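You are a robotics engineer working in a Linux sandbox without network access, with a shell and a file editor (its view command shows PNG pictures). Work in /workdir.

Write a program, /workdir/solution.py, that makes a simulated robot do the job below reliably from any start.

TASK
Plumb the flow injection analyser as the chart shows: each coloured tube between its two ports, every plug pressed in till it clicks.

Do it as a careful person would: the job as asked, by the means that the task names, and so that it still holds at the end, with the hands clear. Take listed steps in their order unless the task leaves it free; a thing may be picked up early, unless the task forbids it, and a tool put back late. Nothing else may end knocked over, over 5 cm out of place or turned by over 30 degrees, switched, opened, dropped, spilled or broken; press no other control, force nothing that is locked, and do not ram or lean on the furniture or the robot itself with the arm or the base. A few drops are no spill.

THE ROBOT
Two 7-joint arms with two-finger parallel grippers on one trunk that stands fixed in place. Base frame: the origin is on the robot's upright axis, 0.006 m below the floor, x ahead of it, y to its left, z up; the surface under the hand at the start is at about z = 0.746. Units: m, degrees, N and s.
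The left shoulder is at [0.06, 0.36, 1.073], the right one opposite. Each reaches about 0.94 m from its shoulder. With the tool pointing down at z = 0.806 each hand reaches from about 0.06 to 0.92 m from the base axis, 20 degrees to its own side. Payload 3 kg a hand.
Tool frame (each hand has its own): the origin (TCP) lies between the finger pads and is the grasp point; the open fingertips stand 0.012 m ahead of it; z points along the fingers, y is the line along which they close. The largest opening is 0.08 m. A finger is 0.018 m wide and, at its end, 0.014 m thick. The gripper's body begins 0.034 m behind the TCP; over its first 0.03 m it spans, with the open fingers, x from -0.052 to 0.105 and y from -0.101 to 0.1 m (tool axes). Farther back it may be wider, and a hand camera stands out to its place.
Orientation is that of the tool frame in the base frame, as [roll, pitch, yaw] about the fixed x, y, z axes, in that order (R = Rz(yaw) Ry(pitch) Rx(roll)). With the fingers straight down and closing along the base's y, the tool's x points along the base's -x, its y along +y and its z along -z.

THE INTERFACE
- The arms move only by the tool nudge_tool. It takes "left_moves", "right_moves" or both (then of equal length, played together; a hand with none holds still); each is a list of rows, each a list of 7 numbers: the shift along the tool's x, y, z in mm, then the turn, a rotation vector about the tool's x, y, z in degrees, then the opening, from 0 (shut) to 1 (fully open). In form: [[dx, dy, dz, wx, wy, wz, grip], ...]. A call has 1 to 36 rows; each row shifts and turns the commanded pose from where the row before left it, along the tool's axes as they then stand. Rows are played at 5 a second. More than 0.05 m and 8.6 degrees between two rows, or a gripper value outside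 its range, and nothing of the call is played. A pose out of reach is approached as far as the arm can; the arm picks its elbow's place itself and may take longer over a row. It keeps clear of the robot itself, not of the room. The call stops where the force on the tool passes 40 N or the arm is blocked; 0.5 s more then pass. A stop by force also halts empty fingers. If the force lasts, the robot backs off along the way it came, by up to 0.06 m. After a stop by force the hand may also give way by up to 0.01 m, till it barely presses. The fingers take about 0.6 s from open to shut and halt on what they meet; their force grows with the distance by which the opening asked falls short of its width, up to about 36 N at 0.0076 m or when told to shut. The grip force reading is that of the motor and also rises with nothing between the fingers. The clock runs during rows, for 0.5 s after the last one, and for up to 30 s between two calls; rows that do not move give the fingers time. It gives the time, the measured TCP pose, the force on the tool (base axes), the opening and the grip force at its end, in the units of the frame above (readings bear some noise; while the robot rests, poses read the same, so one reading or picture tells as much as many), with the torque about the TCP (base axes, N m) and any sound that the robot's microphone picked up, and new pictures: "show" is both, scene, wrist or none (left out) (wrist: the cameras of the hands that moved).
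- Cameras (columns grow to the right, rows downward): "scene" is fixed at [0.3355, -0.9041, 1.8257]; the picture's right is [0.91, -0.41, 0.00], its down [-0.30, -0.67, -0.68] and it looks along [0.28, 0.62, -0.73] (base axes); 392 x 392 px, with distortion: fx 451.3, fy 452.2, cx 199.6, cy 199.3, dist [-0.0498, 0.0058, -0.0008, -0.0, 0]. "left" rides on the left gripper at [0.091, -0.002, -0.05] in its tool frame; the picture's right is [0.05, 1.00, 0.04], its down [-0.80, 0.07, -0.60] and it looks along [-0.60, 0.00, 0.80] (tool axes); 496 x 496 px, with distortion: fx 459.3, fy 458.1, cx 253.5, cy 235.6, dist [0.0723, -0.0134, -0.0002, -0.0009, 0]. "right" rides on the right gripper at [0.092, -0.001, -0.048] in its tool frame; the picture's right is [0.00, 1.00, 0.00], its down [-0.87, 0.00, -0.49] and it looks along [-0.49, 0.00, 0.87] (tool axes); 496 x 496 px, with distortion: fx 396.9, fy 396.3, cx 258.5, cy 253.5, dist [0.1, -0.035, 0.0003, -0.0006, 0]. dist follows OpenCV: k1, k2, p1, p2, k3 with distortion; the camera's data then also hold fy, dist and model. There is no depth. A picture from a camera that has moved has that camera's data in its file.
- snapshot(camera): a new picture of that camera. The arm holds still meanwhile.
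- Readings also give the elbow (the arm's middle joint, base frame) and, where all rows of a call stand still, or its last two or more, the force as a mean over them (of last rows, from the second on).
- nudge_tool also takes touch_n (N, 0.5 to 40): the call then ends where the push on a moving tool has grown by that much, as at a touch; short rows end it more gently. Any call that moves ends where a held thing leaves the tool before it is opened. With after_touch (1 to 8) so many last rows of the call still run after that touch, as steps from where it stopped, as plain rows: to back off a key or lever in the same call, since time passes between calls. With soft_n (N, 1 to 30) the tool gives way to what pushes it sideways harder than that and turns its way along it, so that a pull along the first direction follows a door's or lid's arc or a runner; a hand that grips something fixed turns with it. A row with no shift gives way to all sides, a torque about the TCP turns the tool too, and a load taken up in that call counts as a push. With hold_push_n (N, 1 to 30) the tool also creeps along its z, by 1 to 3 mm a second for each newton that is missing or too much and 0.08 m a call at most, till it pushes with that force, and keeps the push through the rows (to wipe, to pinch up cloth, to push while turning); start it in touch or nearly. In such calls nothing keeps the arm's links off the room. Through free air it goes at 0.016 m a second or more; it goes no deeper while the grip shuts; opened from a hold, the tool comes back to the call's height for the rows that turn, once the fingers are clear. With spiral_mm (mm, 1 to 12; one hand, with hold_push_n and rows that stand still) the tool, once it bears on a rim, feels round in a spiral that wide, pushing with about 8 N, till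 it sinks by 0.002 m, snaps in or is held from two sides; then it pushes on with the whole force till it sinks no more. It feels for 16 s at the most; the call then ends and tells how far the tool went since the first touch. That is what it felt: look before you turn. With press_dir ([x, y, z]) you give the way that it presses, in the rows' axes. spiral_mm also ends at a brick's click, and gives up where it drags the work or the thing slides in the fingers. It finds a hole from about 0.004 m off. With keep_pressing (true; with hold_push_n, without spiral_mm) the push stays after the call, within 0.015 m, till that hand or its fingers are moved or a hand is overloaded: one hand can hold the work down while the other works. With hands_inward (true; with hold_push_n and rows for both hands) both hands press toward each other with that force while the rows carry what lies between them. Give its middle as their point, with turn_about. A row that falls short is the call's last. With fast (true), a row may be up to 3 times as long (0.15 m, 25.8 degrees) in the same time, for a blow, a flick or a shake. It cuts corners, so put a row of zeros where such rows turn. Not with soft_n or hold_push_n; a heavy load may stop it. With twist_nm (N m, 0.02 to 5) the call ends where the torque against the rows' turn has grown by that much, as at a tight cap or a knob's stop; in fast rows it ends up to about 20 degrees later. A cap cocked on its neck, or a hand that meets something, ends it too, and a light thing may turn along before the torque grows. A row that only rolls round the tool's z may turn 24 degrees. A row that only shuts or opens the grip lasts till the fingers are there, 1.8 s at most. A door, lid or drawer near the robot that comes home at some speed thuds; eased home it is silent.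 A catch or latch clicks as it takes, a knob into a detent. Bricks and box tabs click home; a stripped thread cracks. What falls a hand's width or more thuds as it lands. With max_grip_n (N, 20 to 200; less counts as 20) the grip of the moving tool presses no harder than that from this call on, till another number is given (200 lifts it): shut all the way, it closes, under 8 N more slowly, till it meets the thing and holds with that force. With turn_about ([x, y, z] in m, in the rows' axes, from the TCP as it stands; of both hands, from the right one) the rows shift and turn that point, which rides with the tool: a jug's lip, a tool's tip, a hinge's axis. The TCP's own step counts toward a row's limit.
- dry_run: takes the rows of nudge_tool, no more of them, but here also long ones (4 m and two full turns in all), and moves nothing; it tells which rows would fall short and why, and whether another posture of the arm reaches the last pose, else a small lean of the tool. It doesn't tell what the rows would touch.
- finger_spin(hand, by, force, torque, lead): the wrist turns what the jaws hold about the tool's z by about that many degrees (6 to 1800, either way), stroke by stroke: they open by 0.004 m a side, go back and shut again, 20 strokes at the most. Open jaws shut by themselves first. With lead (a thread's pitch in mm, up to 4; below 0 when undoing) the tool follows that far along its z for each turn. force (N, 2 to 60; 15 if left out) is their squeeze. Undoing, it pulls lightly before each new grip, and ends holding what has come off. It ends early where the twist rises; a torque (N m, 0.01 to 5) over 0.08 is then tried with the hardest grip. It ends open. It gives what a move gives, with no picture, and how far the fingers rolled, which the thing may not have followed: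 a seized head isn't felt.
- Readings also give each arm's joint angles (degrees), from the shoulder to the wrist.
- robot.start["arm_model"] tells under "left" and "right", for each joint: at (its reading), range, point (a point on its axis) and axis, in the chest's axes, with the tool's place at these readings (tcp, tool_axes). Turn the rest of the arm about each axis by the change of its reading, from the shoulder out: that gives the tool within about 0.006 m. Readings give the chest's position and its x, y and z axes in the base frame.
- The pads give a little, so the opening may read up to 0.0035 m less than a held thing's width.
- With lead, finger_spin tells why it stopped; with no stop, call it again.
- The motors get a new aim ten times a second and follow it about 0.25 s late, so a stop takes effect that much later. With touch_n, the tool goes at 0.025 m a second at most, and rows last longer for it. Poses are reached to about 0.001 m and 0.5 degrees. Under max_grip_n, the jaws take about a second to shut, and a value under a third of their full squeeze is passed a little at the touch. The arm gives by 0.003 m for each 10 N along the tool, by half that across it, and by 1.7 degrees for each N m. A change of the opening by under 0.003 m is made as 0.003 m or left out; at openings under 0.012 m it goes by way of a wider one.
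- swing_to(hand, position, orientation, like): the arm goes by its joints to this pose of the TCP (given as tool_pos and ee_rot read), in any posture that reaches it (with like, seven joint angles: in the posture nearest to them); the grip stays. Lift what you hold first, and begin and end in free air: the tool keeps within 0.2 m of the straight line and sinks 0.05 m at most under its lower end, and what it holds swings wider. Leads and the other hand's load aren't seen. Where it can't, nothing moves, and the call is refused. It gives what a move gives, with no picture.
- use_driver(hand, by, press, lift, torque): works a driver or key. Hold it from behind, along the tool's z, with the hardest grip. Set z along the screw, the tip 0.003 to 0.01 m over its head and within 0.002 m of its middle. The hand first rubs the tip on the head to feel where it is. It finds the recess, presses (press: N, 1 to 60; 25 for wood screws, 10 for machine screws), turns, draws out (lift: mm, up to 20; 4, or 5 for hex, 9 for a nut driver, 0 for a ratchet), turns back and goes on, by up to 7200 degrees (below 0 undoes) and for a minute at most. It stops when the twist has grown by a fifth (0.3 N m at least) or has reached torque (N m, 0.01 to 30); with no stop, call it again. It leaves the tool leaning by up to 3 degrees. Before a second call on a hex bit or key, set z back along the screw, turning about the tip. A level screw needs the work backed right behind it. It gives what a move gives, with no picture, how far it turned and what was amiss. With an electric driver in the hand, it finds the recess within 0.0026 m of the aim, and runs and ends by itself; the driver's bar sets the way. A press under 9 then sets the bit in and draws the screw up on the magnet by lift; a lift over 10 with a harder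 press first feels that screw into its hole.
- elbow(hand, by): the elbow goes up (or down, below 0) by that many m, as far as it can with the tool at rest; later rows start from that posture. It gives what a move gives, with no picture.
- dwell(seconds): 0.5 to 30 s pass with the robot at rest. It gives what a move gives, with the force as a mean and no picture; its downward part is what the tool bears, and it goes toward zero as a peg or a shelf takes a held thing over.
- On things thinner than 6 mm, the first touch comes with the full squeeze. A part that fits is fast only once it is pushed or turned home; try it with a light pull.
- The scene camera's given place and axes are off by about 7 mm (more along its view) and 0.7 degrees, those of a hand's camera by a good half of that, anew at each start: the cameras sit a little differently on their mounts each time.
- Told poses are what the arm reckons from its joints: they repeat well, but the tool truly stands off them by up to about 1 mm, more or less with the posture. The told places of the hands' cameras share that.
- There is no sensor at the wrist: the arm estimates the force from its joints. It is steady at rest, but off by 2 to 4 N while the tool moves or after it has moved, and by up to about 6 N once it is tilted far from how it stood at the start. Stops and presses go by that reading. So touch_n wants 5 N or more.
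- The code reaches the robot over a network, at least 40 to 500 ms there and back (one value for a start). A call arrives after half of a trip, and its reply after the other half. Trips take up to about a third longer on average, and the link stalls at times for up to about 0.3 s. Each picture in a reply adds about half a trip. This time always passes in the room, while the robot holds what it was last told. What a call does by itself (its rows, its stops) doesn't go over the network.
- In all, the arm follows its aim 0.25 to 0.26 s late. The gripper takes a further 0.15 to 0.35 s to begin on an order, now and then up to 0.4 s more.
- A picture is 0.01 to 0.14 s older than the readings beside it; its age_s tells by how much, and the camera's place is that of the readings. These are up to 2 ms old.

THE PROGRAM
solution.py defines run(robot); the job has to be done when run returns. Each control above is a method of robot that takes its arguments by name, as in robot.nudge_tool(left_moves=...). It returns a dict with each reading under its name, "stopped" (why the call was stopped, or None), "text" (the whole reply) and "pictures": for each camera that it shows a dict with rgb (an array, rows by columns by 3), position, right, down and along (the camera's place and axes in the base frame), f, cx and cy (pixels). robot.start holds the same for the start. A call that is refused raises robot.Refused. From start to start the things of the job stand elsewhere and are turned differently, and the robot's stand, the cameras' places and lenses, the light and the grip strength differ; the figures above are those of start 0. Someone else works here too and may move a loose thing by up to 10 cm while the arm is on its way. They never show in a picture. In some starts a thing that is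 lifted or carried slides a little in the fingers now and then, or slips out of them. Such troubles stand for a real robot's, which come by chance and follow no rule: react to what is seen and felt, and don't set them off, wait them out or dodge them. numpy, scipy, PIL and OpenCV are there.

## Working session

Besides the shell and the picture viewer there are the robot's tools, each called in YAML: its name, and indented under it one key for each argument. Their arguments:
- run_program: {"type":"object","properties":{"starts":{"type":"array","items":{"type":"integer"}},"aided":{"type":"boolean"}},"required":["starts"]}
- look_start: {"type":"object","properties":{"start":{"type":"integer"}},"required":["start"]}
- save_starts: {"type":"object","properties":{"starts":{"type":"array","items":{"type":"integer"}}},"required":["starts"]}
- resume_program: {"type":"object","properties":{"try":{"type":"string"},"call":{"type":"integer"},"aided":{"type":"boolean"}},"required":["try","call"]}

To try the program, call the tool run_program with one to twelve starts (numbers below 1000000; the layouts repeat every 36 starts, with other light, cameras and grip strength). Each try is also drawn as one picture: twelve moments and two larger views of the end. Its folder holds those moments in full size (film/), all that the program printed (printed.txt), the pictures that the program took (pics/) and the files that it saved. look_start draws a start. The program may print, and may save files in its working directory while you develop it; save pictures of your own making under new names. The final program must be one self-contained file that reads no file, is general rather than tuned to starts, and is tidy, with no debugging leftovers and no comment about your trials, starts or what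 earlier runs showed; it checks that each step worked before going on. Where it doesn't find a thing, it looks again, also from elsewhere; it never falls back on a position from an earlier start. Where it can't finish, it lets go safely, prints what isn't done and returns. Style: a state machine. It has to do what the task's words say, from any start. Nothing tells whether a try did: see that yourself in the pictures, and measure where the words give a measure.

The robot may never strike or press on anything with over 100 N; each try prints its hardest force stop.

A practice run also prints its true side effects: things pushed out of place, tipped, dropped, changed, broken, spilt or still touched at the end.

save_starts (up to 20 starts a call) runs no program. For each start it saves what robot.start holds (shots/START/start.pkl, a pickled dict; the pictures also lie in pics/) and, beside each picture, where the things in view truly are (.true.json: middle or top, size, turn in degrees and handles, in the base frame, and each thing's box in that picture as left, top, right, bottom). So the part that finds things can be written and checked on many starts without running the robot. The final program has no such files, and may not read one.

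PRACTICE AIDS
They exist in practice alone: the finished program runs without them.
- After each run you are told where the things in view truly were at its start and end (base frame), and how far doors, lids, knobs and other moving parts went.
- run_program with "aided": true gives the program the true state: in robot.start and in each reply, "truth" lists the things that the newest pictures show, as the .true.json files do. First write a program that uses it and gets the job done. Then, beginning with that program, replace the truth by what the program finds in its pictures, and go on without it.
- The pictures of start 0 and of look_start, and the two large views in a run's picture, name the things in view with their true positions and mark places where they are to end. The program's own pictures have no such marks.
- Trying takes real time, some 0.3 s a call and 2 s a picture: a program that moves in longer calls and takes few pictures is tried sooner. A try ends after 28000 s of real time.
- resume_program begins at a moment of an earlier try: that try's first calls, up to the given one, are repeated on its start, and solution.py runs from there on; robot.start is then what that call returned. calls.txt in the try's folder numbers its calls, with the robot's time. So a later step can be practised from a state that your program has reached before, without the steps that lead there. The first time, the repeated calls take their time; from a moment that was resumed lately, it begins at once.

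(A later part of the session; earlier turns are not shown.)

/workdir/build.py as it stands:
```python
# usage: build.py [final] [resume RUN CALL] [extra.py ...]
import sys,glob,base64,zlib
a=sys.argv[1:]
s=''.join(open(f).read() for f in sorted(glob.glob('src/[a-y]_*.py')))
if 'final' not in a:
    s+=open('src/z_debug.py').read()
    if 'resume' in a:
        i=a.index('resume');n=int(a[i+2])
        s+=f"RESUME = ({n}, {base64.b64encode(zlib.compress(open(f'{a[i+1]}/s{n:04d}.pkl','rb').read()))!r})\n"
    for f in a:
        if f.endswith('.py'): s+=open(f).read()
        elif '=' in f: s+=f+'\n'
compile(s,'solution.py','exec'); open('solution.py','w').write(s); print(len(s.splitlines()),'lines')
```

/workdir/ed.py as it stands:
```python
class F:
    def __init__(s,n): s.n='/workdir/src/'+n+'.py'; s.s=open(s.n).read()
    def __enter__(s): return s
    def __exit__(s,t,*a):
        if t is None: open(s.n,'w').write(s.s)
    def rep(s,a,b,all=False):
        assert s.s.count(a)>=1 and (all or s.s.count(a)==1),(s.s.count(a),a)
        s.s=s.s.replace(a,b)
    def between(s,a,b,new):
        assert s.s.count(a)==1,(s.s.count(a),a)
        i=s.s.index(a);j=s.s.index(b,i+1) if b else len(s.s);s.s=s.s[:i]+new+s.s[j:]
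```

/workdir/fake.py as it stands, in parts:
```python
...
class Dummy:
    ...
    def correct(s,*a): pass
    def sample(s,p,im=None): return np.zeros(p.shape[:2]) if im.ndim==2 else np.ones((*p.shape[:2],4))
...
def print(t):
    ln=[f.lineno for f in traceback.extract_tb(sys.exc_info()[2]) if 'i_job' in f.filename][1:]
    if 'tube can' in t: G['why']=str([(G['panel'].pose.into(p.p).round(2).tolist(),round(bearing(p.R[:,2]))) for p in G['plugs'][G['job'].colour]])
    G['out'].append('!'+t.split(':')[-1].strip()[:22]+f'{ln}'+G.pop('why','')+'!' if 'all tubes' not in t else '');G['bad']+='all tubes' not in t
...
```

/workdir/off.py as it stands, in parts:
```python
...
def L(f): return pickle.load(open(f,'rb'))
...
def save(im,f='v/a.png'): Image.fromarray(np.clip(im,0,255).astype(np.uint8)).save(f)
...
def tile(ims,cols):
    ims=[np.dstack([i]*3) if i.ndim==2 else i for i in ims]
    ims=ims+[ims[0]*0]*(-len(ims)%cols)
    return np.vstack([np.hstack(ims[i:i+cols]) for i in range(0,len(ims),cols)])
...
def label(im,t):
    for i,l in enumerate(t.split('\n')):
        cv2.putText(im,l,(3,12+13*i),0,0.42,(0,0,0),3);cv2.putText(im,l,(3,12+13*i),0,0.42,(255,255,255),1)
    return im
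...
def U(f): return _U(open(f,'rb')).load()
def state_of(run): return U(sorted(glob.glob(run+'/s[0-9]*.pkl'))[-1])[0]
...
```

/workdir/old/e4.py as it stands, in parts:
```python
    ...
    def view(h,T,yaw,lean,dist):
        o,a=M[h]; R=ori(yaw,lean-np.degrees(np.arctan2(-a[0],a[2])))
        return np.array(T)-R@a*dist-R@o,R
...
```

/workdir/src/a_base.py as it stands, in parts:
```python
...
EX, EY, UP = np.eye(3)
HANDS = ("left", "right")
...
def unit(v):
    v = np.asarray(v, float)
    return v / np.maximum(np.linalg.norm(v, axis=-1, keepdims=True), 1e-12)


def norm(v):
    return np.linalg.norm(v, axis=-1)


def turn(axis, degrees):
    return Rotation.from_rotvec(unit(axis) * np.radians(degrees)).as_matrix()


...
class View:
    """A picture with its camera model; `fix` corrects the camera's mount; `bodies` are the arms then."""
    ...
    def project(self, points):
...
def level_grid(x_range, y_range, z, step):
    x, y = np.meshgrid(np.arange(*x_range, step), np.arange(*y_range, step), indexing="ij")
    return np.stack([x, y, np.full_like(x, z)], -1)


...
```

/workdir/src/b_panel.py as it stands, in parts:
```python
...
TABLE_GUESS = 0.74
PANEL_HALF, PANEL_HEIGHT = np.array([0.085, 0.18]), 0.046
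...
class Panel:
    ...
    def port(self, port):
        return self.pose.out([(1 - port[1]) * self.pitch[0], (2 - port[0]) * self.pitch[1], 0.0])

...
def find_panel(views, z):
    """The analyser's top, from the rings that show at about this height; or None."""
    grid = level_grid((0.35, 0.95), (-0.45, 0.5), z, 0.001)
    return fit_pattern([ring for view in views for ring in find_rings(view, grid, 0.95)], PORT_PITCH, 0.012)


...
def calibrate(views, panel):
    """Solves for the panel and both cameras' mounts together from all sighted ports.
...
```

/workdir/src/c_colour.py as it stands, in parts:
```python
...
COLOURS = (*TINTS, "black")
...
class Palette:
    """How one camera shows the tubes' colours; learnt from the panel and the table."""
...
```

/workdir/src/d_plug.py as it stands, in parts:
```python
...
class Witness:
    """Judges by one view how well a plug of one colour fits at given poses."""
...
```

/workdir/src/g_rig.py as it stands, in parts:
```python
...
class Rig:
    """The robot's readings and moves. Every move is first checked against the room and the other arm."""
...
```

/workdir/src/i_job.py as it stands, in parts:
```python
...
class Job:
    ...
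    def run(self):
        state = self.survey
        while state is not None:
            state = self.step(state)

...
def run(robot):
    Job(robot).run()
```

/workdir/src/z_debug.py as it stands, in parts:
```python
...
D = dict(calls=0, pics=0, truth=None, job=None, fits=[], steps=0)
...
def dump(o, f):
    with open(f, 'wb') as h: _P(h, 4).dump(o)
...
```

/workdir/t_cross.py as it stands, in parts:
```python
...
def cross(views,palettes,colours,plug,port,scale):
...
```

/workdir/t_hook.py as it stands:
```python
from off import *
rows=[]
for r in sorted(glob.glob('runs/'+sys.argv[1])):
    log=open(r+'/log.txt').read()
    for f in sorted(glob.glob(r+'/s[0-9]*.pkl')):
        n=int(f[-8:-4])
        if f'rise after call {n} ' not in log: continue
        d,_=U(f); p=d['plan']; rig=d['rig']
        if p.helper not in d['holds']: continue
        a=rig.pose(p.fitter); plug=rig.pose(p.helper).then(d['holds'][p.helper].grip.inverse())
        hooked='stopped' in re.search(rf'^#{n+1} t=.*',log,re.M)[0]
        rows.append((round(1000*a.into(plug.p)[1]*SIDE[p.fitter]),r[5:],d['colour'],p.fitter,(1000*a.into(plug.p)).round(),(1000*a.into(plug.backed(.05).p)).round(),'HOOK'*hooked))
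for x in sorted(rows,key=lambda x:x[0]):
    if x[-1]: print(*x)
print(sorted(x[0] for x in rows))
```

```bash
cd /workdir && cat > x8.py <<'E'
def EXPERIMENT(job):
    job.rig.popped = False; job.blocked = False
    inner = Rig.call
    def call(self, control, **kw):
        r = inner(self, control, **kw)
        n = D['calls']
        if kw.get('touch_n'):
            from PIL import Image
            for c in ('right', 'scene'):
                Image.fromarray(self.robot.snapshot(camera=c)['pictures'][c]['rgb']).save(f'x{n}_{c}.png')
        return r
    Rig.call = call
    return job.rise
STOP = lambda job, n: n != 'rise'
E
python build.py resume runs/034_start44 612 x8.py; python t_hook.py '03[89]_*' | cut -c1-400; python t_hook.py '02[49]_*' | cut -c1-300 | head -20
```

```text
2351 linesTraceback (most recent call last):
  File "/workdir/t_hook.py", line 4, in <module>
    log=open(r+'/log.txt').read()
        ~~~~^^^^^^^^^^^^^^
FileNotFoundError: [Errno 2] No such file or directory: 'runs/038_start623/log.txt'
Traceback (most recent call last):
  File "/workdir/t_hook.py", line 4, in <module>
    log=open(r+'/log.txt').read()
        ~~~~^^^^^^^^^^^^^^
FileNotFoundError: [Errno 2] No such file or directory: 'runs/024_start24/log.txt'
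```

resume_program:
  try: "040_start1160"
  call: 623

```text
start 1160: the program ran to its end; ended at 1273 s after 54 calls; force stops 0; side effects: fi orange a is still touched; fi orange tube is still touched; picture: runs/041_start1160/film.png
truly, at the start (base frame, m): blue tube middle [0.76, -0.332, 0.75]; blue luer plug middle [0.8, -0.272, 0.753], turned -53.0 degrees; blue luer plug middle [0.829, -0.31, 0.753], turned -53.0 degrees; yellow tube middle [0.608, -0.252, 0.75]; yellow luer plug middle [0.678, -0.239, 0.753], turned -100.0 degrees; yellow luer plug middle [0.67, -0.287, 0.753], turned -100.0 degrees; red tube middle [0.744, 0.261, 0.75]; red luer plug middle [0.789, 0.317, 0.753], turned -59.0 degrees; red luer plug middle [0.814, 0.275, 0.753], turned -59.0 degrees; green tube middle [0.467, 0.181, 0.75]; green luer plug middle [0.531, 0.214, 0.753], turned -83.0 degrees; green luer plug middle [0.537, 0.166, 0.753], turned -83.0 degrees; orange tube middle [0.544, -0.344, 0.75]; orange luer plug middle [0.597, -0.297, 0.753], turned -69.0 degrees; orange luer plug middle [0.615, -0.342, 0.753], turned -69.0 degrees; purple tube middle [0.609, 0.447, 0.75]
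truly, at the end (base frame, m): blue tube middle [0.773, 0.098, 0.851]; blue luer plug middle [0.759, 0.073, 0.798], turned -36.0 degrees; yellow tube middle [0.749, 0.105, 0.826]; yellow luer plug middle [0.714, 0.139, 0.799], turned 39.0 degrees; red tube middle [0.717, 0.082, 0.829]; red luer plug middle [0.712, 0.009, 0.798], turned 146.0 degrees; red luer plug middle [0.668, 0.139, 0.799], turned 25.0 degrees; green tube middle [0.718, 0.052, 0.843]; green luer plug middle [0.667, 0.074, 0.798], turned 141.0 degrees; green luer plug middle [0.758, 0.008, 0.798], turned -143.0 degrees; orange tube middle [0.773, -0.08, 0.906]; orange luer plug middle [0.775, -0.155, 0.916], turned 138.0 degrees; orange luer plug middle [0.771, -0.065, 0.807], turned -156.0 degrees; purple tube middle [0.609, 0.447, 0.75]; purple luer plug middle [0.679, 0.46, 0.753], turned -99.0 degrees; purple luer plug middle [0.672, 0.413, 0.753], turned -99.0 degrees
```

```bash
cd /workdir && cut -c1-170 runs/041_start1160/log.txt | sed 's/q\[.*//' | head -90; ls runs/041_start1160 | tr '\n' ' '; cat > v/tmp1.py <<'E'
exec(open('off.py').read())
fs=sorted(glob.glob('runs/041_start1160/x*_right.png'))
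ims=[label(np.ascontiguousarray(np.array(Image.open(f).convert('RGB'))[::-1,::-1]),f.split('/')[-1]) for f in fs[:12]]
save(tile(ims,4))
E
python v/tmp1.py
```

```text
== orange rise after call 612 t=1198.6 holds {'right': ('front', [4.9, 0.0, 13.9], 12)} plan (np.float64(3.8), 'left', [((3, 0), -45, 8), ((2, 2), -36, 0)])
#613 t=1201.5 [1860s] nudge_tool 10 {'touch_n': 8} ["stopped in row 5 (left hand): the force on the tool changed by as much as was asked; the commanded pose now lies on t
     l [ 0.7552 -0.0556  0.8654] yaw -45 tilt 8.3 F[-0.7, -1.3, -2.5] w 0.0396 g 0.0 
#614 t=1205.5 [1874s] nudge_tool 8  
     l [ 0.7552 -0.0554  0.8412] yaw -45 tilt 9.0 F[-0.4, 0.7, 0.5] w 0.0396 g 0.0 
#615 t=1207.1 [1878s] nudge_tool 1  
     l [ 0.7552 -0.0553  0.8414] yaw -45 tilt 9.0 F[-0.4, 0.7, 0.4] w 0.0137 g 0.0 
#616 t=1209.5 [1885s] nudge_tool 5 {'touch_n': 6} 
     l [ 0.7315 -0.0318  0.8348] yaw -45 tilt 8.5 F[0.2, -0.6, 0.3] w 0.0137 g 0.0 
#617 t=1212.8 [1897s] nudge_tool 10 {'touch_n': 9} ["stopped in row 3 (left hand): the force on the tool changed by as much as was asked; the commanded pose now lies on t
     l [ 0.7312 -0.0315  0.8439] yaw -45 tilt 8.1 F[0.2, -1.3, -1.9] w 0.0137 g 0.1 
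#618 t=1215.8 [1909s] nudge_tool 3  
     l [ 0.732  -0.0316  0.8343] yaw -45 tilt 8.8 F[-1.2, 0.6, -0.9] w 0.0137 g 0.0 
#619 t=1216.9 [1913s] nudge_tool 1  
     l [ 0.7319 -0.0318  0.8344] yaw -45 tilt 8.9 F[-1.2, 0.6, -0.7] w 0.0137 g 0.1 
#620 t=1219.1 [1920s] nudge_tool 5 {'touch_n': 6} 
     r [ 0.7857 -0.168   0.9117] yaw 93 tilt 47.8 F[-1.2, -0.3, -2.4] w 0.0118 g 32.0 
#621 t=1223.0 [1933s] nudge_tool 5 {'touch_n': 6} 
     l [ 0.7548 -0.0555  0.834 ] yaw -45 tilt 8.7 F[-0.4, 0.7, -0.1] w 0.0137 g 0.0 
#622 t=1227.1 [1947s] nudge_tool 10 {'touch_n': 10} ["stopped in row 4 (left hand): the force on the tool changed by as much as was asked; the commanded pose now lies on 
     l [ 0.7553 -0.0555  0.8584] yaw -45 tilt 8.2 F[-1.0, -1.8, -5.2] w 0.0137 g 0.0 
#623 t=1231.1 [1960s] nudge_tool 8  
     l [ 0.7556 -0.055   0.8352] yaw -45 tilt 8.5 F[-1.3, 0.8, 0.4] w 0.0137 g 0.1 
#624 t=1232.3 [1964s] nudge_tool 1  
     l [ 0.7556 -0.0549  0.8354] yaw -45 tilt 8.5 F[-1.2, 0.6, 0.3] w 0.0137 g 0.2 
#625 t=1234.3 [1971s] nudge_tool 5 {'touch_n': 6} ["stopped in row 5 (left hand): the force on the tool changed by as much as was asked; the commanded pose now lies on th
     l [ 0.7601 -0.0443  0.8342] yaw -45 tilt 8.9 F[-1.5, -2.8, 0.5] w 0.014 g 1.6 
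#626 t=1238.4 [1986s] nudge_tool 10 {'touch_n': 11} ["stopped in row 4 (left hand): the force on the tool changed by as much as was asked; the commanded pose now lies on 
     l [ 0.7609 -0.0435  0.859 ] yaw -45 tilt 8.5 F[-0.6, -1.4, -4.6] w 0.0138 g 0.4 
#627 t=1242.4 [2001s] nudge_tool 8  
     l [ 0.761  -0.043   0.8372] yaw -45 tilt 8.9 F[0.3, 1.1, 2.7] w 0.0137 g 0.1 
#628 t=1243.5 [2005s] nudge_tool 1  
     l [ 0.761  -0.0428  0.8371] yaw -45 tilt 8.9 F[0.1, 0.9, 2.2] w 0.0137 g 0.0 
#629 t=1245.3 [2010s] nudge_tool 4 {'touch_n': 6} 
     r [ 0.7762 -0.1706  0.912 ] yaw 93 tilt 47.8 F[1.0, 1.5, -1.8] w 0.0118 g 31.8 
#630 t=1249.3 [2024s] nudge_tool 6 {'touch_n': 6} ["stopped in row 5 (left hand): the force on the tool changed by as much as was asked; the commanded pose now lies on th
     l [ 0.7423 -0.0561  0.8341] yaw -44 tilt 9.2 F[1.4, 2.4, 1.1] w 0.014 g 1.4 
#631 t=1253.6 [2039s] nudge_tool 10 {'touch_n': 13} ["stopped in row 5 (left hand): the force on the tool changed by as much as was asked; the commanded pose now lies on 
     l [ 0.7413 -0.0576  0.8614] yaw -45 tilt 8.5 F[1.6, -4.1, -5.0] w 0.0137 g 0.1 
#632 t=1257.6 [2054s] nudge_tool 8  
     l [ 0.7416 -0.0577  0.8361] yaw -45 tilt 9.1 F[0.2, 0.5, -0.5] w 0.0137 g 0.2 
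#633 t=1258.7 [2057s] nudge_tool 1  
     l [ 0.7418 -0.0577  0.8363] yaw -45 tilt 9.0 F[0.2, 0.7, -1.0] w 0.0137 g 0.8 
#634 t=1260.3 [2062s] nudge_tool 5 {'touch_n': 6} ["stopped in row 3 (left hand): the force on the tool changed by as much as was asked; the commanded pose now lies on th
     l [ 0.746  -0.0601  0.8376] yaw -45 tilt 9.1 F[-2.0, 0.9, -0.3] w 0.0137 g 0.2 
#635 t=1264.6 [2076s] nudge_tool 9 {'touch_n': 16} ['heard: pop', "stopped in row 4 (left hand): the force on the tool changed by as much as was asked; the commanded pose
     l [ 0.746  -0.0597  0.8662] yaw -45 tilt 8.6 F[-0.8, 0.4, -0.4] w 0.0137 g 0.1 
#636 t=1268.6 [2089s] nudge_tool 8  
     l [ 0.7466 -0.0596  0.8395] yaw -45 tilt 9.2 F[-1.0, 0.2, 0.9] w 0.0137 g 0.0 
#637 t=1269.7 [2092s] nudge_tool 1  
     l [ 0.7466 -0.0596  0.8393] yaw -45 tilt 9.2 F[-1.0, 0.2, 0.8] w 0.0137 g 0.1 
#638 t=1271.5 [2097s] nudge_tool 4 {'touch_n': 6} 
     l [ 0.7557 -0.0548  0.8413] yaw -45 tilt 8.9 F[-0.3, 0.6, -1.3] w 0.0137 g 0.1 
!! orange, rise: the hand is caught
== orange take_stock after call 638 t=1271.5 holds {'right': ('front', [4.9, 0.0, 13.9], 12)} plan (np.float64(3.8), 'left', [((3, 0), -45, 8), ((2, 2), -36, 0)])
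END 2101.3875296115875
calls.txt film film.png fits.pkl log.txt moves.pkl pics printed.txt s0612.pkl s0638.pkl solution.py x613_right.png x613_scene.png x616_right.png x616_scene.png x617_right.png x617_scene.png x620_right.png x620_scene.png x621_right.png x621_scene.png x622_right.png x622_scene.png x625_right.png x625_scene.png x626_right.png x626_scene.png x629_right.png x629_scene.png x630_right.png x630_scene.png x631_right.png x631_scene.png x634_right.png x634_scene.png x635_right.png x635_scene.png x638_right.png x638_scene.png 
```

View /workdir/v/a.png

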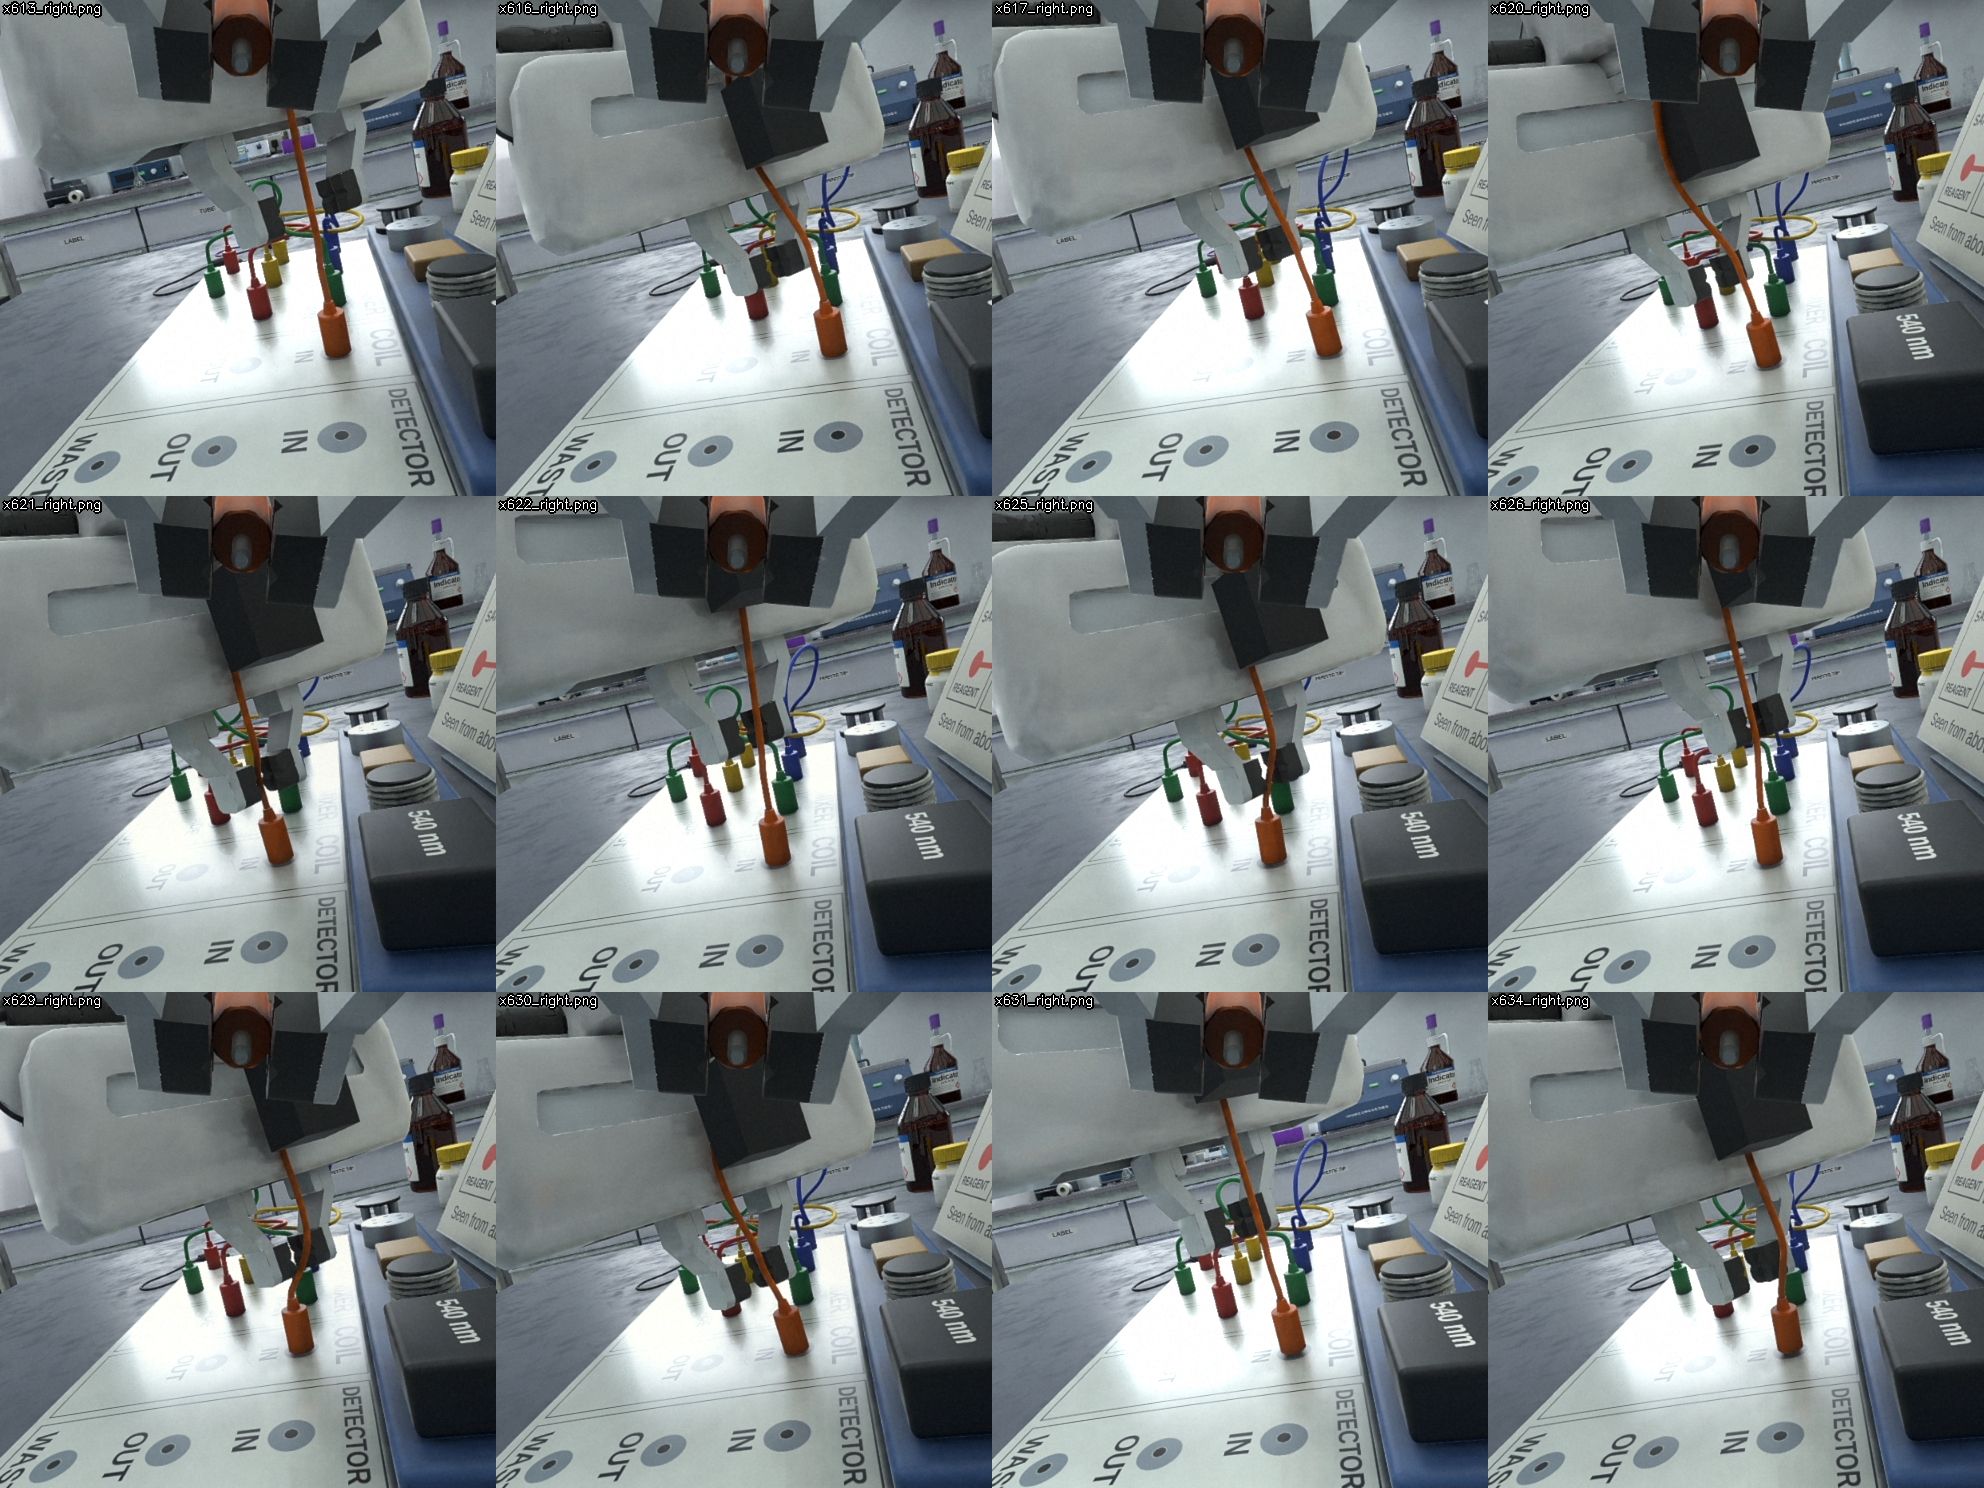

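```bash
cd /workdir && cat > v/tmp1.py <<'E'
exec(open('off.py').read())
import json
j=json.load(open(sorted(glob.glob('runs/041_start1160/pics/*scene.json'))[0]))
ims=[]
for n in (613,616,617,620,621,622,631,638):
    j['rgb']=np.array(Image.open(f'runs/041_start1160/x{n}_scene.png').convert('RGB'))
    v=View(j,'s',np.zeros(6)); c=v.project(np.array([.77,-.1,.9])); half=45;size=480
    k=size/2/half; M=np.array([[k,0,size/2-k*c[0]],[0,k,size/2-k*c[1]]])
    ims.append(label(cv2.warpAffine(v.rgb,M,(size,size),flags=cv2.INTER_CUBIC),str(n)))
save(tile(ims,4))
E
python v/tmp1.py; python - <<'E'
import glob,re
n=h=0
for f in sorted(glob.glob('/workdir/runs/0[23]*/log.txt')):
    log=open(f).read()
    for m in re.finditer(r'== (\S+) rise after call (\d+) t=\S+ holds (\{.*?\}) plan (.*)\n((?:(?!==).*\n)*)',log):
        n+=1
        k=len(re.findall(r"'touch_n': (?:8|9|10|11|13|16)\} \[.*stopped",m[5]))
        if k: h+=1; print(f[14:-8],m[1],m[2],'first' if len(m[3])>2 else 'second',m[4][17:],k)
print(n,h)
E
```

```text
020_start0 black 867 first  'right', [((4, 1), 75, 0), ((4, 2), -19, 0)]) 2
020_start1 purple 715 first  'right', [((4, 0), 90, 0), ((3, 1), -55, 0)]) 3
020_start15 purple 757 second  'right', [((4, 0), 90, 0), ((3, 1), -52, 0)]) 1
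020_start17 purple 682 first  'left', [((4, 0), -90, 0), ((3, 1), -56, 0)]) 1
020_start18 orange 576 first  'right', [((3, 0), 60, 0), ((2, 2), -24, 0)]) 4
020_start19 purple 686 first  'right', [((4, 0), 90, 0), ((3, 1), -58, 0)]) 6
021_start19 purple 686 first  'right', [((4, 0), 90, 0), ((3, 1), -58, 0)]) 2
022_start19 purple 686 first  'right', [((4, 0), 90, 0), ((3, 1), -58, 0)]) 1
023_start40 orange 551 first  'right', [((3, 0), 60, 0), ((2, 2), -31, 0)]) 2
023_start42 purple 843 second  'right', [((4, 0), 60, 0), ((3, 1), -52, 0)]) 3
023_start43 purple 667 second  'right', [((4, 0), 75, 0), ((3, 1), -35, 0)]) 1
023_start47 green 499 second  'right', [((2, 0), 75, 0), ((1, 2), -3, 0)]) 2
023_start52 red 465 first  'left', [((0, 2), -75, 0), ((2, 1), 71, 0)]) 1
023_start52 purple 851 first  'left', [((4, 0), -75, 0), ((3, 1), -78, 0)]) 1
023_start52 purple 896 second  'left', [((4, 0), -75, 0), ((3, 1), -78, 0)]) 1
026_start27 yellow 232 first  'right', [((0, 1), 75, 0), ((1, 1), 75, 0)]) 1
026_start27 green 511 first  'left', [((2, 0), -60, 0), ((1, 2), -50, 0)]) 1
026_start33 orange 722 first  'right', [((3, 0), 75, 0), ((2, 2), -34, 0)]) 1
026_start60 orange 816 first  'right', [((3, 0), 75, 0), ((2, 2), -50, 0)]) 1
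026_start61 green 542 first  'left', [((2, 0), -75, 0), ((1, 2), -41, 0)]) 1
027_start33 green 620 first  'left', [((2, 0), -75, 0), ((1, 2), -34, 0)]) 1
027_start33 orange 789 first  'right', [((3, 0), 75, 0), ((2, 2), -33, 0)]) 1
027_start63 blue 104 first  'left', [((0, 0), -60, 0), ((1, 0), 60, 0)]) 1
027_start63 yellow 249 first  'right', [((0, 1), 75, 0), ((1, 1), 75, 0)]) 1
027_start63 green 516 first  'left', [((2, 0), -60, 0), ((1, 2), -50, 0)]) 1
027_start64 green 568 second  'right', [((2, 0), 90, 0), ((1, 2), -34, 0)]) 1
027_start65 blue 122 first  'right', [((1, 0), 75, 0), ((0, 0), -58, 0)]) 1
028_start64 green 536 second  'right', [((2, 0), 90, 0), ((1, 2), -34, 0)]) 1
034_start47 green 578 second  'right', [((2, 0), 75, 0), ((1, 2), -3, 0)]) 2
034_start47 black 932 first  'right', [((4, 1), 75, 0), ((4, 2), 32, 0)]) 2
034_start60 purple 799 second  'right', [((4, 0), 75, 0), ((3, 1), -69, 0)]) 3
035_start191 green 516 second  'right', [((2, 0), 75, 0), ((1, 2), -3, 0)]) 2
035_start212 purple 691 first  'right', [((4, 0), 60, 0), ((3, 1), -42, 0)]) 1
035_start52 red 460 first  'left', [((0, 2), -75, 0), ((2, 1), 71, 0)]) 1
035_start52 purple 841 first  'left', [((4, 0), -75, 0), ((3, 1), -78, 0)]) 1
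035_start52 purple 890 second  'left', [((4, 0), -75, 0), ((3, 1), -78, 0)]) 1
035_start64 green 510 second  'right', [((2, 0), 90, 0), ((1, 2), -34, 0)]) 1
035_start83 blue 107 first  'left', [((1, 0), -60, 0), ((0, 0), -13, 0)]) 1
035_start88 purple 813 first  'left', [((4, 0), -75, 0), ((3, 1), -78, 0)]) 1
035_start88 purple 860 second  'left', [((4, 0), -75, 0), ((3, 1), -78, 0)]) 1
039_start32 green 560 second  'right', [((2, 0), 60, 0), ((1, 2), -23, 0)]) 1
039_start737 blue 101 first  'left', [((0, 0), -45, 0), ((1, 0), 73, 0)]) 4
039_start737 purple 801 first  'left', [((4, 0), -90, 0), ((3, 1), -56, 0)]) 1
039_start88 purple 857 first  'left', [((4, 0), -75, 0), ((3, 1), -78, 0)]) 1
039_start88 purple 904 second  'left', [((4, 0), -75, 0), ((3, 1), -78, 0)]) 1
955 45
```

View /workdir/v/a.png

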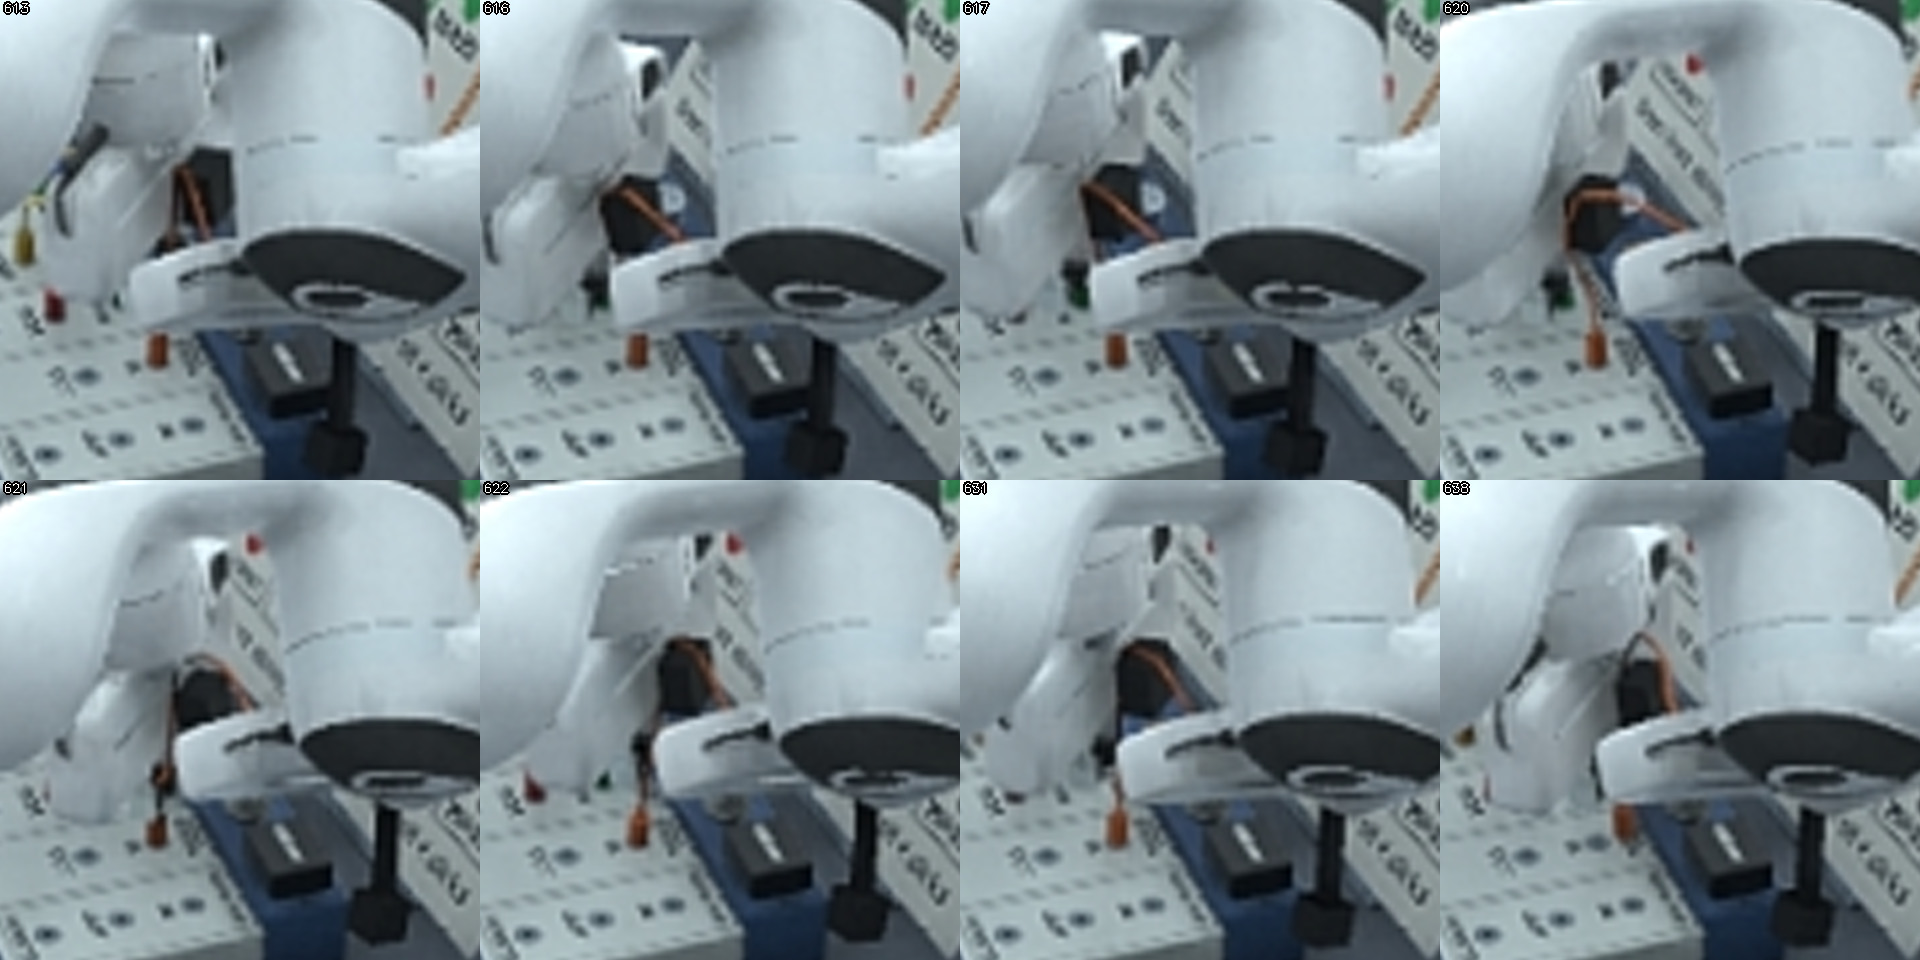

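```bash
cd /workdir && PYTHONPATH=. python - <<'E'
from ed import F
with F('i_job') as f:
    f.rep("swing, parts = behind + past * np.copysign(1, behind), (1, 0.75, 0.5)","swing, parts = behind * (past > 0) + past * np.copysign(1, behind), (1, 0.75, 0.5)")
    f.rep("""        The tube in hand may hang over the fitter's cable box, so the helper then swings its end past that box.
""","""        The tube in hand may hang over the fitter's cable box from either side, so the helper then swings its end
        past that box and away from it in turn.
""")
E
sed -i "s/for c in ('right', 'scene')/for c in ('scene',)/" x8.py
python build.py resume runs/034_start44 612 x8.py
```

```text
2352 lines
```

resume_program:
  try: "040_start1160"
  call: 623

```text
start 1160: the program ran to its end; ended at 1250 s after 30 calls; force stops 0; side effects: fi orange a is still touched; picture: runs/042_start1160/film.png
truly, at the start (base frame, m): blue tube middle [0.76, -0.332, 0.75]; blue luer plug middle [0.8, -0.272, 0.753], turned -53.0 degrees; blue luer plug middle [0.829, -0.31, 0.753], turned -53.0 degrees; yellow tube middle [0.608, -0.252, 0.75]; yellow luer plug middle [0.678, -0.239, 0.753], turned -100.0 degrees; yellow luer plug middle [0.67, -0.287, 0.753], turned -100.0 degrees; red tube middle [0.744, 0.261, 0.75]; red luer plug middle [0.789, 0.317, 0.753], turned -59.0 degrees; red luer plug middle [0.814, 0.275, 0.753], turned -59.0 degrees; green tube middle [0.467, 0.181, 0.75]; green luer plug middle [0.531, 0.214, 0.753], turned -83.0 degrees; green luer plug middle [0.537, 0.166, 0.753], turned -83.0 degrees; orange tube middle [0.544, -0.344, 0.75]; orange luer plug middle [0.597, -0.297, 0.753], turned -69.0 degrees; orange luer plug middle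 [0.615, -0.342, 0.753], turned -69.0 degrees; purple tube middle [0.609, 0.447, 0.75]
truly, at the end (base frame, m): blue tube middle [0.773, 0.098, 0.851]; blue luer plug middle [0.76, 0.138, 0.799], turned -10.0 degrees; blue luer plug middle [0.759, 0.073, 0.798], turned -36.0 degrees; yellow tube middle [0.749, 0.105, 0.826]; yellow luer plug middle [0.713, 0.074, 0.798], turned 156.0 degrees; yellow luer plug middle [0.714, 0.139, 0.799], turned 39.0 degrees; red tube middle [0.717, 0.082, 0.829]; red luer plug middle [0.712, 0.009, 0.798], turned 146.0 degrees; red luer plug middle [0.668, 0.139, 0.799], turned 25.0 degrees; green tube middle [0.718, 0.052, 0.843]; green luer plug middle [0.667, 0.074, 0.798], turned 142.0 degrees; green luer plug middle [0.758, 0.008, 0.798], turned -143.0 degrees; orange tube middle [0.73, -0.07, 0.893]; orange luer plug middle [0.69, -0.14, 0.916], turned 139.0 degrees; orange luer plug middle [0.757, -0.057, 0.799], turned -155.0 degrees; purple tube middle [0.609, 0.447, 0.75]
```

```bash
cd /workdir && cut -c1-130 runs/042_start1160/log.txt | sed 's/q\[.*//' | head -70
```

```text
== orange rise after call 612 t=1198.6 holds {'right': ('front', [4.9, 0.0, 13.9], 12)} plan (np.float64(3.8), 'left', [((3, 0), -
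#613 t=1201.4 [11s] nudge_tool 10 {'touch_n': 8} ["stopped in row 5 (left hand): the force on the tool changed by as much as was a
     l [ 0.7556 -0.0558  0.8655] yaw -45 tilt 8.2 F[-0.6, -1.3, -2.4] w 0.0396 g 0.0 
#614 t=1204.7 [21s] nudge_tool 8  
     l [ 0.7564 -0.056   0.8405] yaw -45 tilt 8.9 F[-1.1, 0.5, 1.0] w 0.0396 g 0.0 
#615 t=1206.2 [25s] nudge_tool 1  
     l [ 0.7565 -0.056   0.8408] yaw -45 tilt 8.9 F[-0.9, 0.6, 0.9] w 0.0137 g 0.1 
#616 t=1208.8 [32s] nudge_tool 6 {'touch_n': 6} 
     l [ 0.7311 -0.0317  0.8359] yaw -45 tilt 8.9 F[-0.7, -1.4, -0.6] w 0.0137 g 0.0 
#617 t=1211.4 [40s] nudge_tool 10 {'touch_n': 9} ["stopped in row 3 (left hand): the force on the tool changed by as much as was a
     l [ 0.7302 -0.0316  0.8441] yaw -45 tilt 8.2 F[0.4, -1.4, -2.0] w 0.0137 g 0.1 
#618 t=1213.7 [48s] nudge_tool 3  
     l [ 0.7309 -0.0315  0.8352] yaw -45 tilt 8.6 F[-0.8, -1.0, 0.4] w 0.0137 g 0.1 
#619 t=1214.8 [51s] nudge_tool 1  
     l [ 0.7308 -0.0315  0.8351] yaw -45 tilt 8.6 F[-0.6, -0.9, 0.6] w 0.0137 g 0.1 
#620 t=1217.8 [60s] nudge_tool 6 {'touch_n': 6} 
     r [ 0.7087 -0.1626  0.9121] yaw 94 tilt 47.8 F[0.6, 0.0, -2.6] w 0.0118 g 31.9 
#621 t=1221.0 [69s] nudge_tool 5 {'touch_n': 6} 
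     l [ 0.7552 -0.0546  0.8343] yaw -45 tilt 9.0 F[-1.4, 1.6, -0.7] w 0.0137 g 0.0 
#622 t=1227.1 [87s] nudge_tool 10 {'touch_n': 10} ["stopped in row 10 (left hand): the force on the tool changed by as much as was
     l [ 0.7548 -0.0558  0.9296] yaw -45 tilt 8.7 F[-1.1, -0.2, -6.1] w 0.0138 g 0.5 
#623 t=1230.3 [97s] nudge_tool 8  
     l [ 0.7556 -0.0555  0.9064] yaw -45 tilt 8.8 F[-0.9, -0.1, 1.1] w 0.0138 g 0.7 
#624 t=1231.5 [100s] nudge_tool 1  
     l [ 0.7556 -0.0554  0.9065] yaw -45 tilt 8.8 F[-0.9, 0.1, 1.0] w 0.0138 g 0.8 
#625 t=1233.4 [106s] nudge_tool 5 {'touch_n': 6} ["stopped in row 4 (left hand): the force on the tool changed by as much as was a
     l [ 0.7604 -0.0448  0.9045] yaw -45 tilt 8.7 F[-0.9, 0.1, -1.2] w 0.0137 g 0.5 
#626 t=1236.6 [116s] nudge_tool 6 {'touch_n': 11} ["stopped in row 5 (left hand): the force on the tool changed by as much as was 
     l [ 0.7592 -0.0461  0.9248] yaw -45 tilt 8.7 F[-1.2, -1.3, -5.2] w 0.014 g 0.6 
#627 t=1239.9 [126s] nudge_tool 8  
     l [ 0.7592 -0.0452  0.9008] yaw -45 tilt 8.8 F[-3.1, -0.7, 1.5] w 0.014 g 1.0 
#628 t=1241.0 [129s] nudge_tool 1  
     l [ 0.7593 -0.0452  0.9008] yaw -45 tilt 8.8 F[-3.0, -1.0, 1.4] w 0.014 g 1.6 
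#629 t=1242.9 [135s] nudge_tool 5 {'touch_n': 6} 
     r [ 0.6913 -0.1528  0.9113] yaw 93 tilt 47.8 F[3.6, 0.8, -2.0] w 0.0118 g 31.7 
#630 t=1246.0 [144s] nudge_tool 5 {'touch_n': 6} 
     l [ 0.7321 -0.0656  0.8976] yaw -44 tilt 9.0 F[-0.6, 1.0, -0.8] w 0.0137 g 0.0 
#631 t=1249.6 [158s] nudge_tool 6 {'touch_n': 13} 
     l [ 0.7325 -0.0657  0.9454] yaw -45 tilt 9.0 F[-0.6, 0.3, -0.4] w 0.0137 g 0.0 
END 158.44854950904846
```

```bash
cd /workdir && cat > t_emp2.py <<'E'
exec(open('off.py').read())
import json
from multiprocessing import Pool
cv2.setNumThreads(1)
LINKS=state_of('runs/034_start44')['links']
def pic(f,fix=np.zeros(6)):
    j=json.load(open(f[:-4]+'.json')); j['rgb']=np.array(Image.open(f).convert('RGB')); return View(j,f.split('_')[-1][:-4],fix)
def clean(run,groups=None):
    fs=sorted((f for f in glob.glob(run+'/pics/*.png') if '/000_' not in f),key=lambda f:int(f.split('/')[-1].split('_')[0]))
    vs=[pic(f) for f in fs[:8]]
    p=find_panel(vs[:2],TABLE_GUESS+PANEL_HEIGHT)
    if p is None: return []
    for _ in range(2): p,fx,miss=calibrate(vs,p)
    for v in vs: v.correct(fx[v.hand])
    pal={h:Palette([v for v in vs if v.hand==h],p) for h in HANDS}
    out=[]
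    for g,cols in groups or [(fs[-4:],COLOURS)]:
        V=[pic(f) for f in g]
        for v in V: v.correct(fx[v.hand])
        out.append((run[5:],V,p,pal,{c:LINKS[c] for c in cols}))
    return out
def debug(run):
    out=[]
    V=sorted(int(f[-8:-4]) for f in glob.glob(run+'/v[0-9]*.pkl'))
    for m in re.finditer(r'== \S+ inspect after call (\d+)',open(run+'/log.txt').read()):
        n=int(m[1])
        if '036' in run or '035_start47' in run: continue
        st=U(f'{run}/s{n:04d}.pkl')[0]
        vs=[U(f'{run}/v{k:04d}.pkl') for k in [x for x in V if x>n][:4]]
        if len(vs)==4: out.append((run[5:],vs,st['panel'],st['palettes'],st['progress']))
    return out
def load(run):
    if run.endswith('040_start1160'):
        G=lambda *ns:[glob.glob(f'{run}/pics/{n}_*.png')[0] for n in ns]
        return clean(run,[(G(760,762,765,767),('red','blue','yellow','green','orange')),(G(1004,1006,1008,1010),COLOURS)])
    try: return debug(run) if os.path.exists(run+'/log.txt') else clean(run)
    except Exception as e: print(run,e); return []
if __name__=='__main__':
    runs=sorted(r for r in glob.glob('runs/0*') if 20<=int(r[5:8])<=40)
    data=sum(Pool(2).map(load,runs),[]); print(len(data)); pickle.dump(data,open('v/insp.pkl','wb'))
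E
OMP_NUM_THREADS=1 timeout 550 python t_emp2.py
cat > t_emp3.py <<'E'
exec(open('off.py').read())
data=L('v/insp.pkl')
shifts=level_grid((-.012,.0125),(-.012,.0125),0,.001).reshape(-1,3)
def standing(w,places):
    across=np.outer(np.linspace(-.005,.005,5),unit(np.cross(UP,w.view.eye.p-places[0])))
    body=np.vstack([across+h*UP for h in np.linspace(0.0,.022,6)])
    return w.view.sample(places[:,None]+body,w.image)[...,0].mean(1)
rows=[]
for name,V,p,pal,prog in data:
    for c,ports in prog.items():
        ws=[Witness(v,pal[v.hand],c,p.scale) for v in V]
        for q in ports:
            s=np.array([standing(w,p.port(q)+shifts) for w in ws]); m=s.mean(0); i=m.argmax()
            z=norm(shifts)<.0025
            rows.append((name,c,q,round(float(m[i]),2),(1000*shifts[i,:2]).round(),round(float(m[z].max()),2),s[:,i].round(2)))
print(len(rows))
for k in (lambda r:r[3],lambda r:-norm(r[4]),lambda r:r[5]):
    for r in sorted(rows,key=k)[:9]: print(*r)
    print()
E
OMP_NUM_THREADS=1 python t_emp3.py
```

```text
107
1492
024_start35 orange (3, 0) 0.0 [-3. 12.] 0.0 [0. 0. 0. 0.]
024_start35 yellow (0, 1) 0.0 [-3.  8.] 0.0 [0. 0. 0. 0.]
024_start35 yellow (1, 1) 0.0 [12. -6.] 0.0 [0.   0.   0.   0.01]
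024_start35 green (2, 0) 0.0 [ 12. -12.] 0.0 [0. 0. 0. 0.]
024_start35 green (1, 2) 0.0 [ -2. -12.] 0.0 [0. 0. 0. 0.]
024_start35 purple (3, 1) 0.0 [12. 12.] 0.0 [0. 0. 0. 0.]
024_start35 purple (4, 0) 0.0 [ 12. -12.] 0.0 [0. 0. 0. 0.]
037_start47 yellow (1, 1) 0.01 [ 6. -1.] 0.01 [0.01 0.   0.02 0.  ]
024_start35 red (2, 1) 0.02 [12. 12.] 0.0 [0.   0.08 0.   0.  ]

024_start35 red (2, 1) 0.02 [12. 12.] 0.0 [0.   0.08 0.   0.  ]
024_start35 green (2, 0) 0.0 [ 12. -12.] 0.0 [0. 0. 0. 0.]
024_start35 blue (0, 0) 0.02 [ 12. -12.] 0.0 [0.03 0.   0.06 0.  ]
024_start35 blue (1, 0) 0.14 [ 12. -12.] 0.01 [0.27 0.03 0.25 0.01]
024_start35 purple (3, 1) 0.0 [12. 12.] 0.0 [0. 0. 0. 0.]
024_start35 purple (4, 0) 0.0 [ 12. -12.] 0.0 [0. 0. 0. 0.]
024_start35 black (4, 1) 0.57 [12. 12.] 0.49 [0.37 0.49 0.55 0.87]
024_start35 yellow (1, 1) 0.0 [12. -6.] 0.0 [0.   0.   0.   0.01]
024_start35 orange (2, 2) 0.06 [-5. 12.] 0.0 [0.   0.23 0.   0.  ]

024_start35 red (2, 1) 0.02 [12. 12.] 0.0 [0.   0.08 0.   0.  ]
024_start35 orange (3, 0) 0.0 [-3. 12.] 0.0 [0. 0. 0. 0.]
024_start35 orange (2, 2) 0.06 [-5. 12.] 0.0 [0.   0.23 0.   0.  ]
024_start35 yellow (0, 1) 0.0 [-3.  8.] 0.0 [0. 0. 0. 0.]
024_start35 yellow (1, 1) 0.0 [12. -6.] 0.0 [0.   0.   0.   0.01]
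024_start35 green (2, 0) 0.0 [ 12. -12.] 0.0 [0. 0. 0. 0.]
024_start35 green (1, 2) 0.0 [ -2. -12.] 0.0 [0. 0. 0. 0.]
024_start35 blue (0, 0) 0.02 [ 12. -12.] 0.0 [0.03 0.   0.06 0.  ]
024_start35 purple (3, 1) 0.0 [12. 12.] 0.0 [0. 0. 0. 0.]
```

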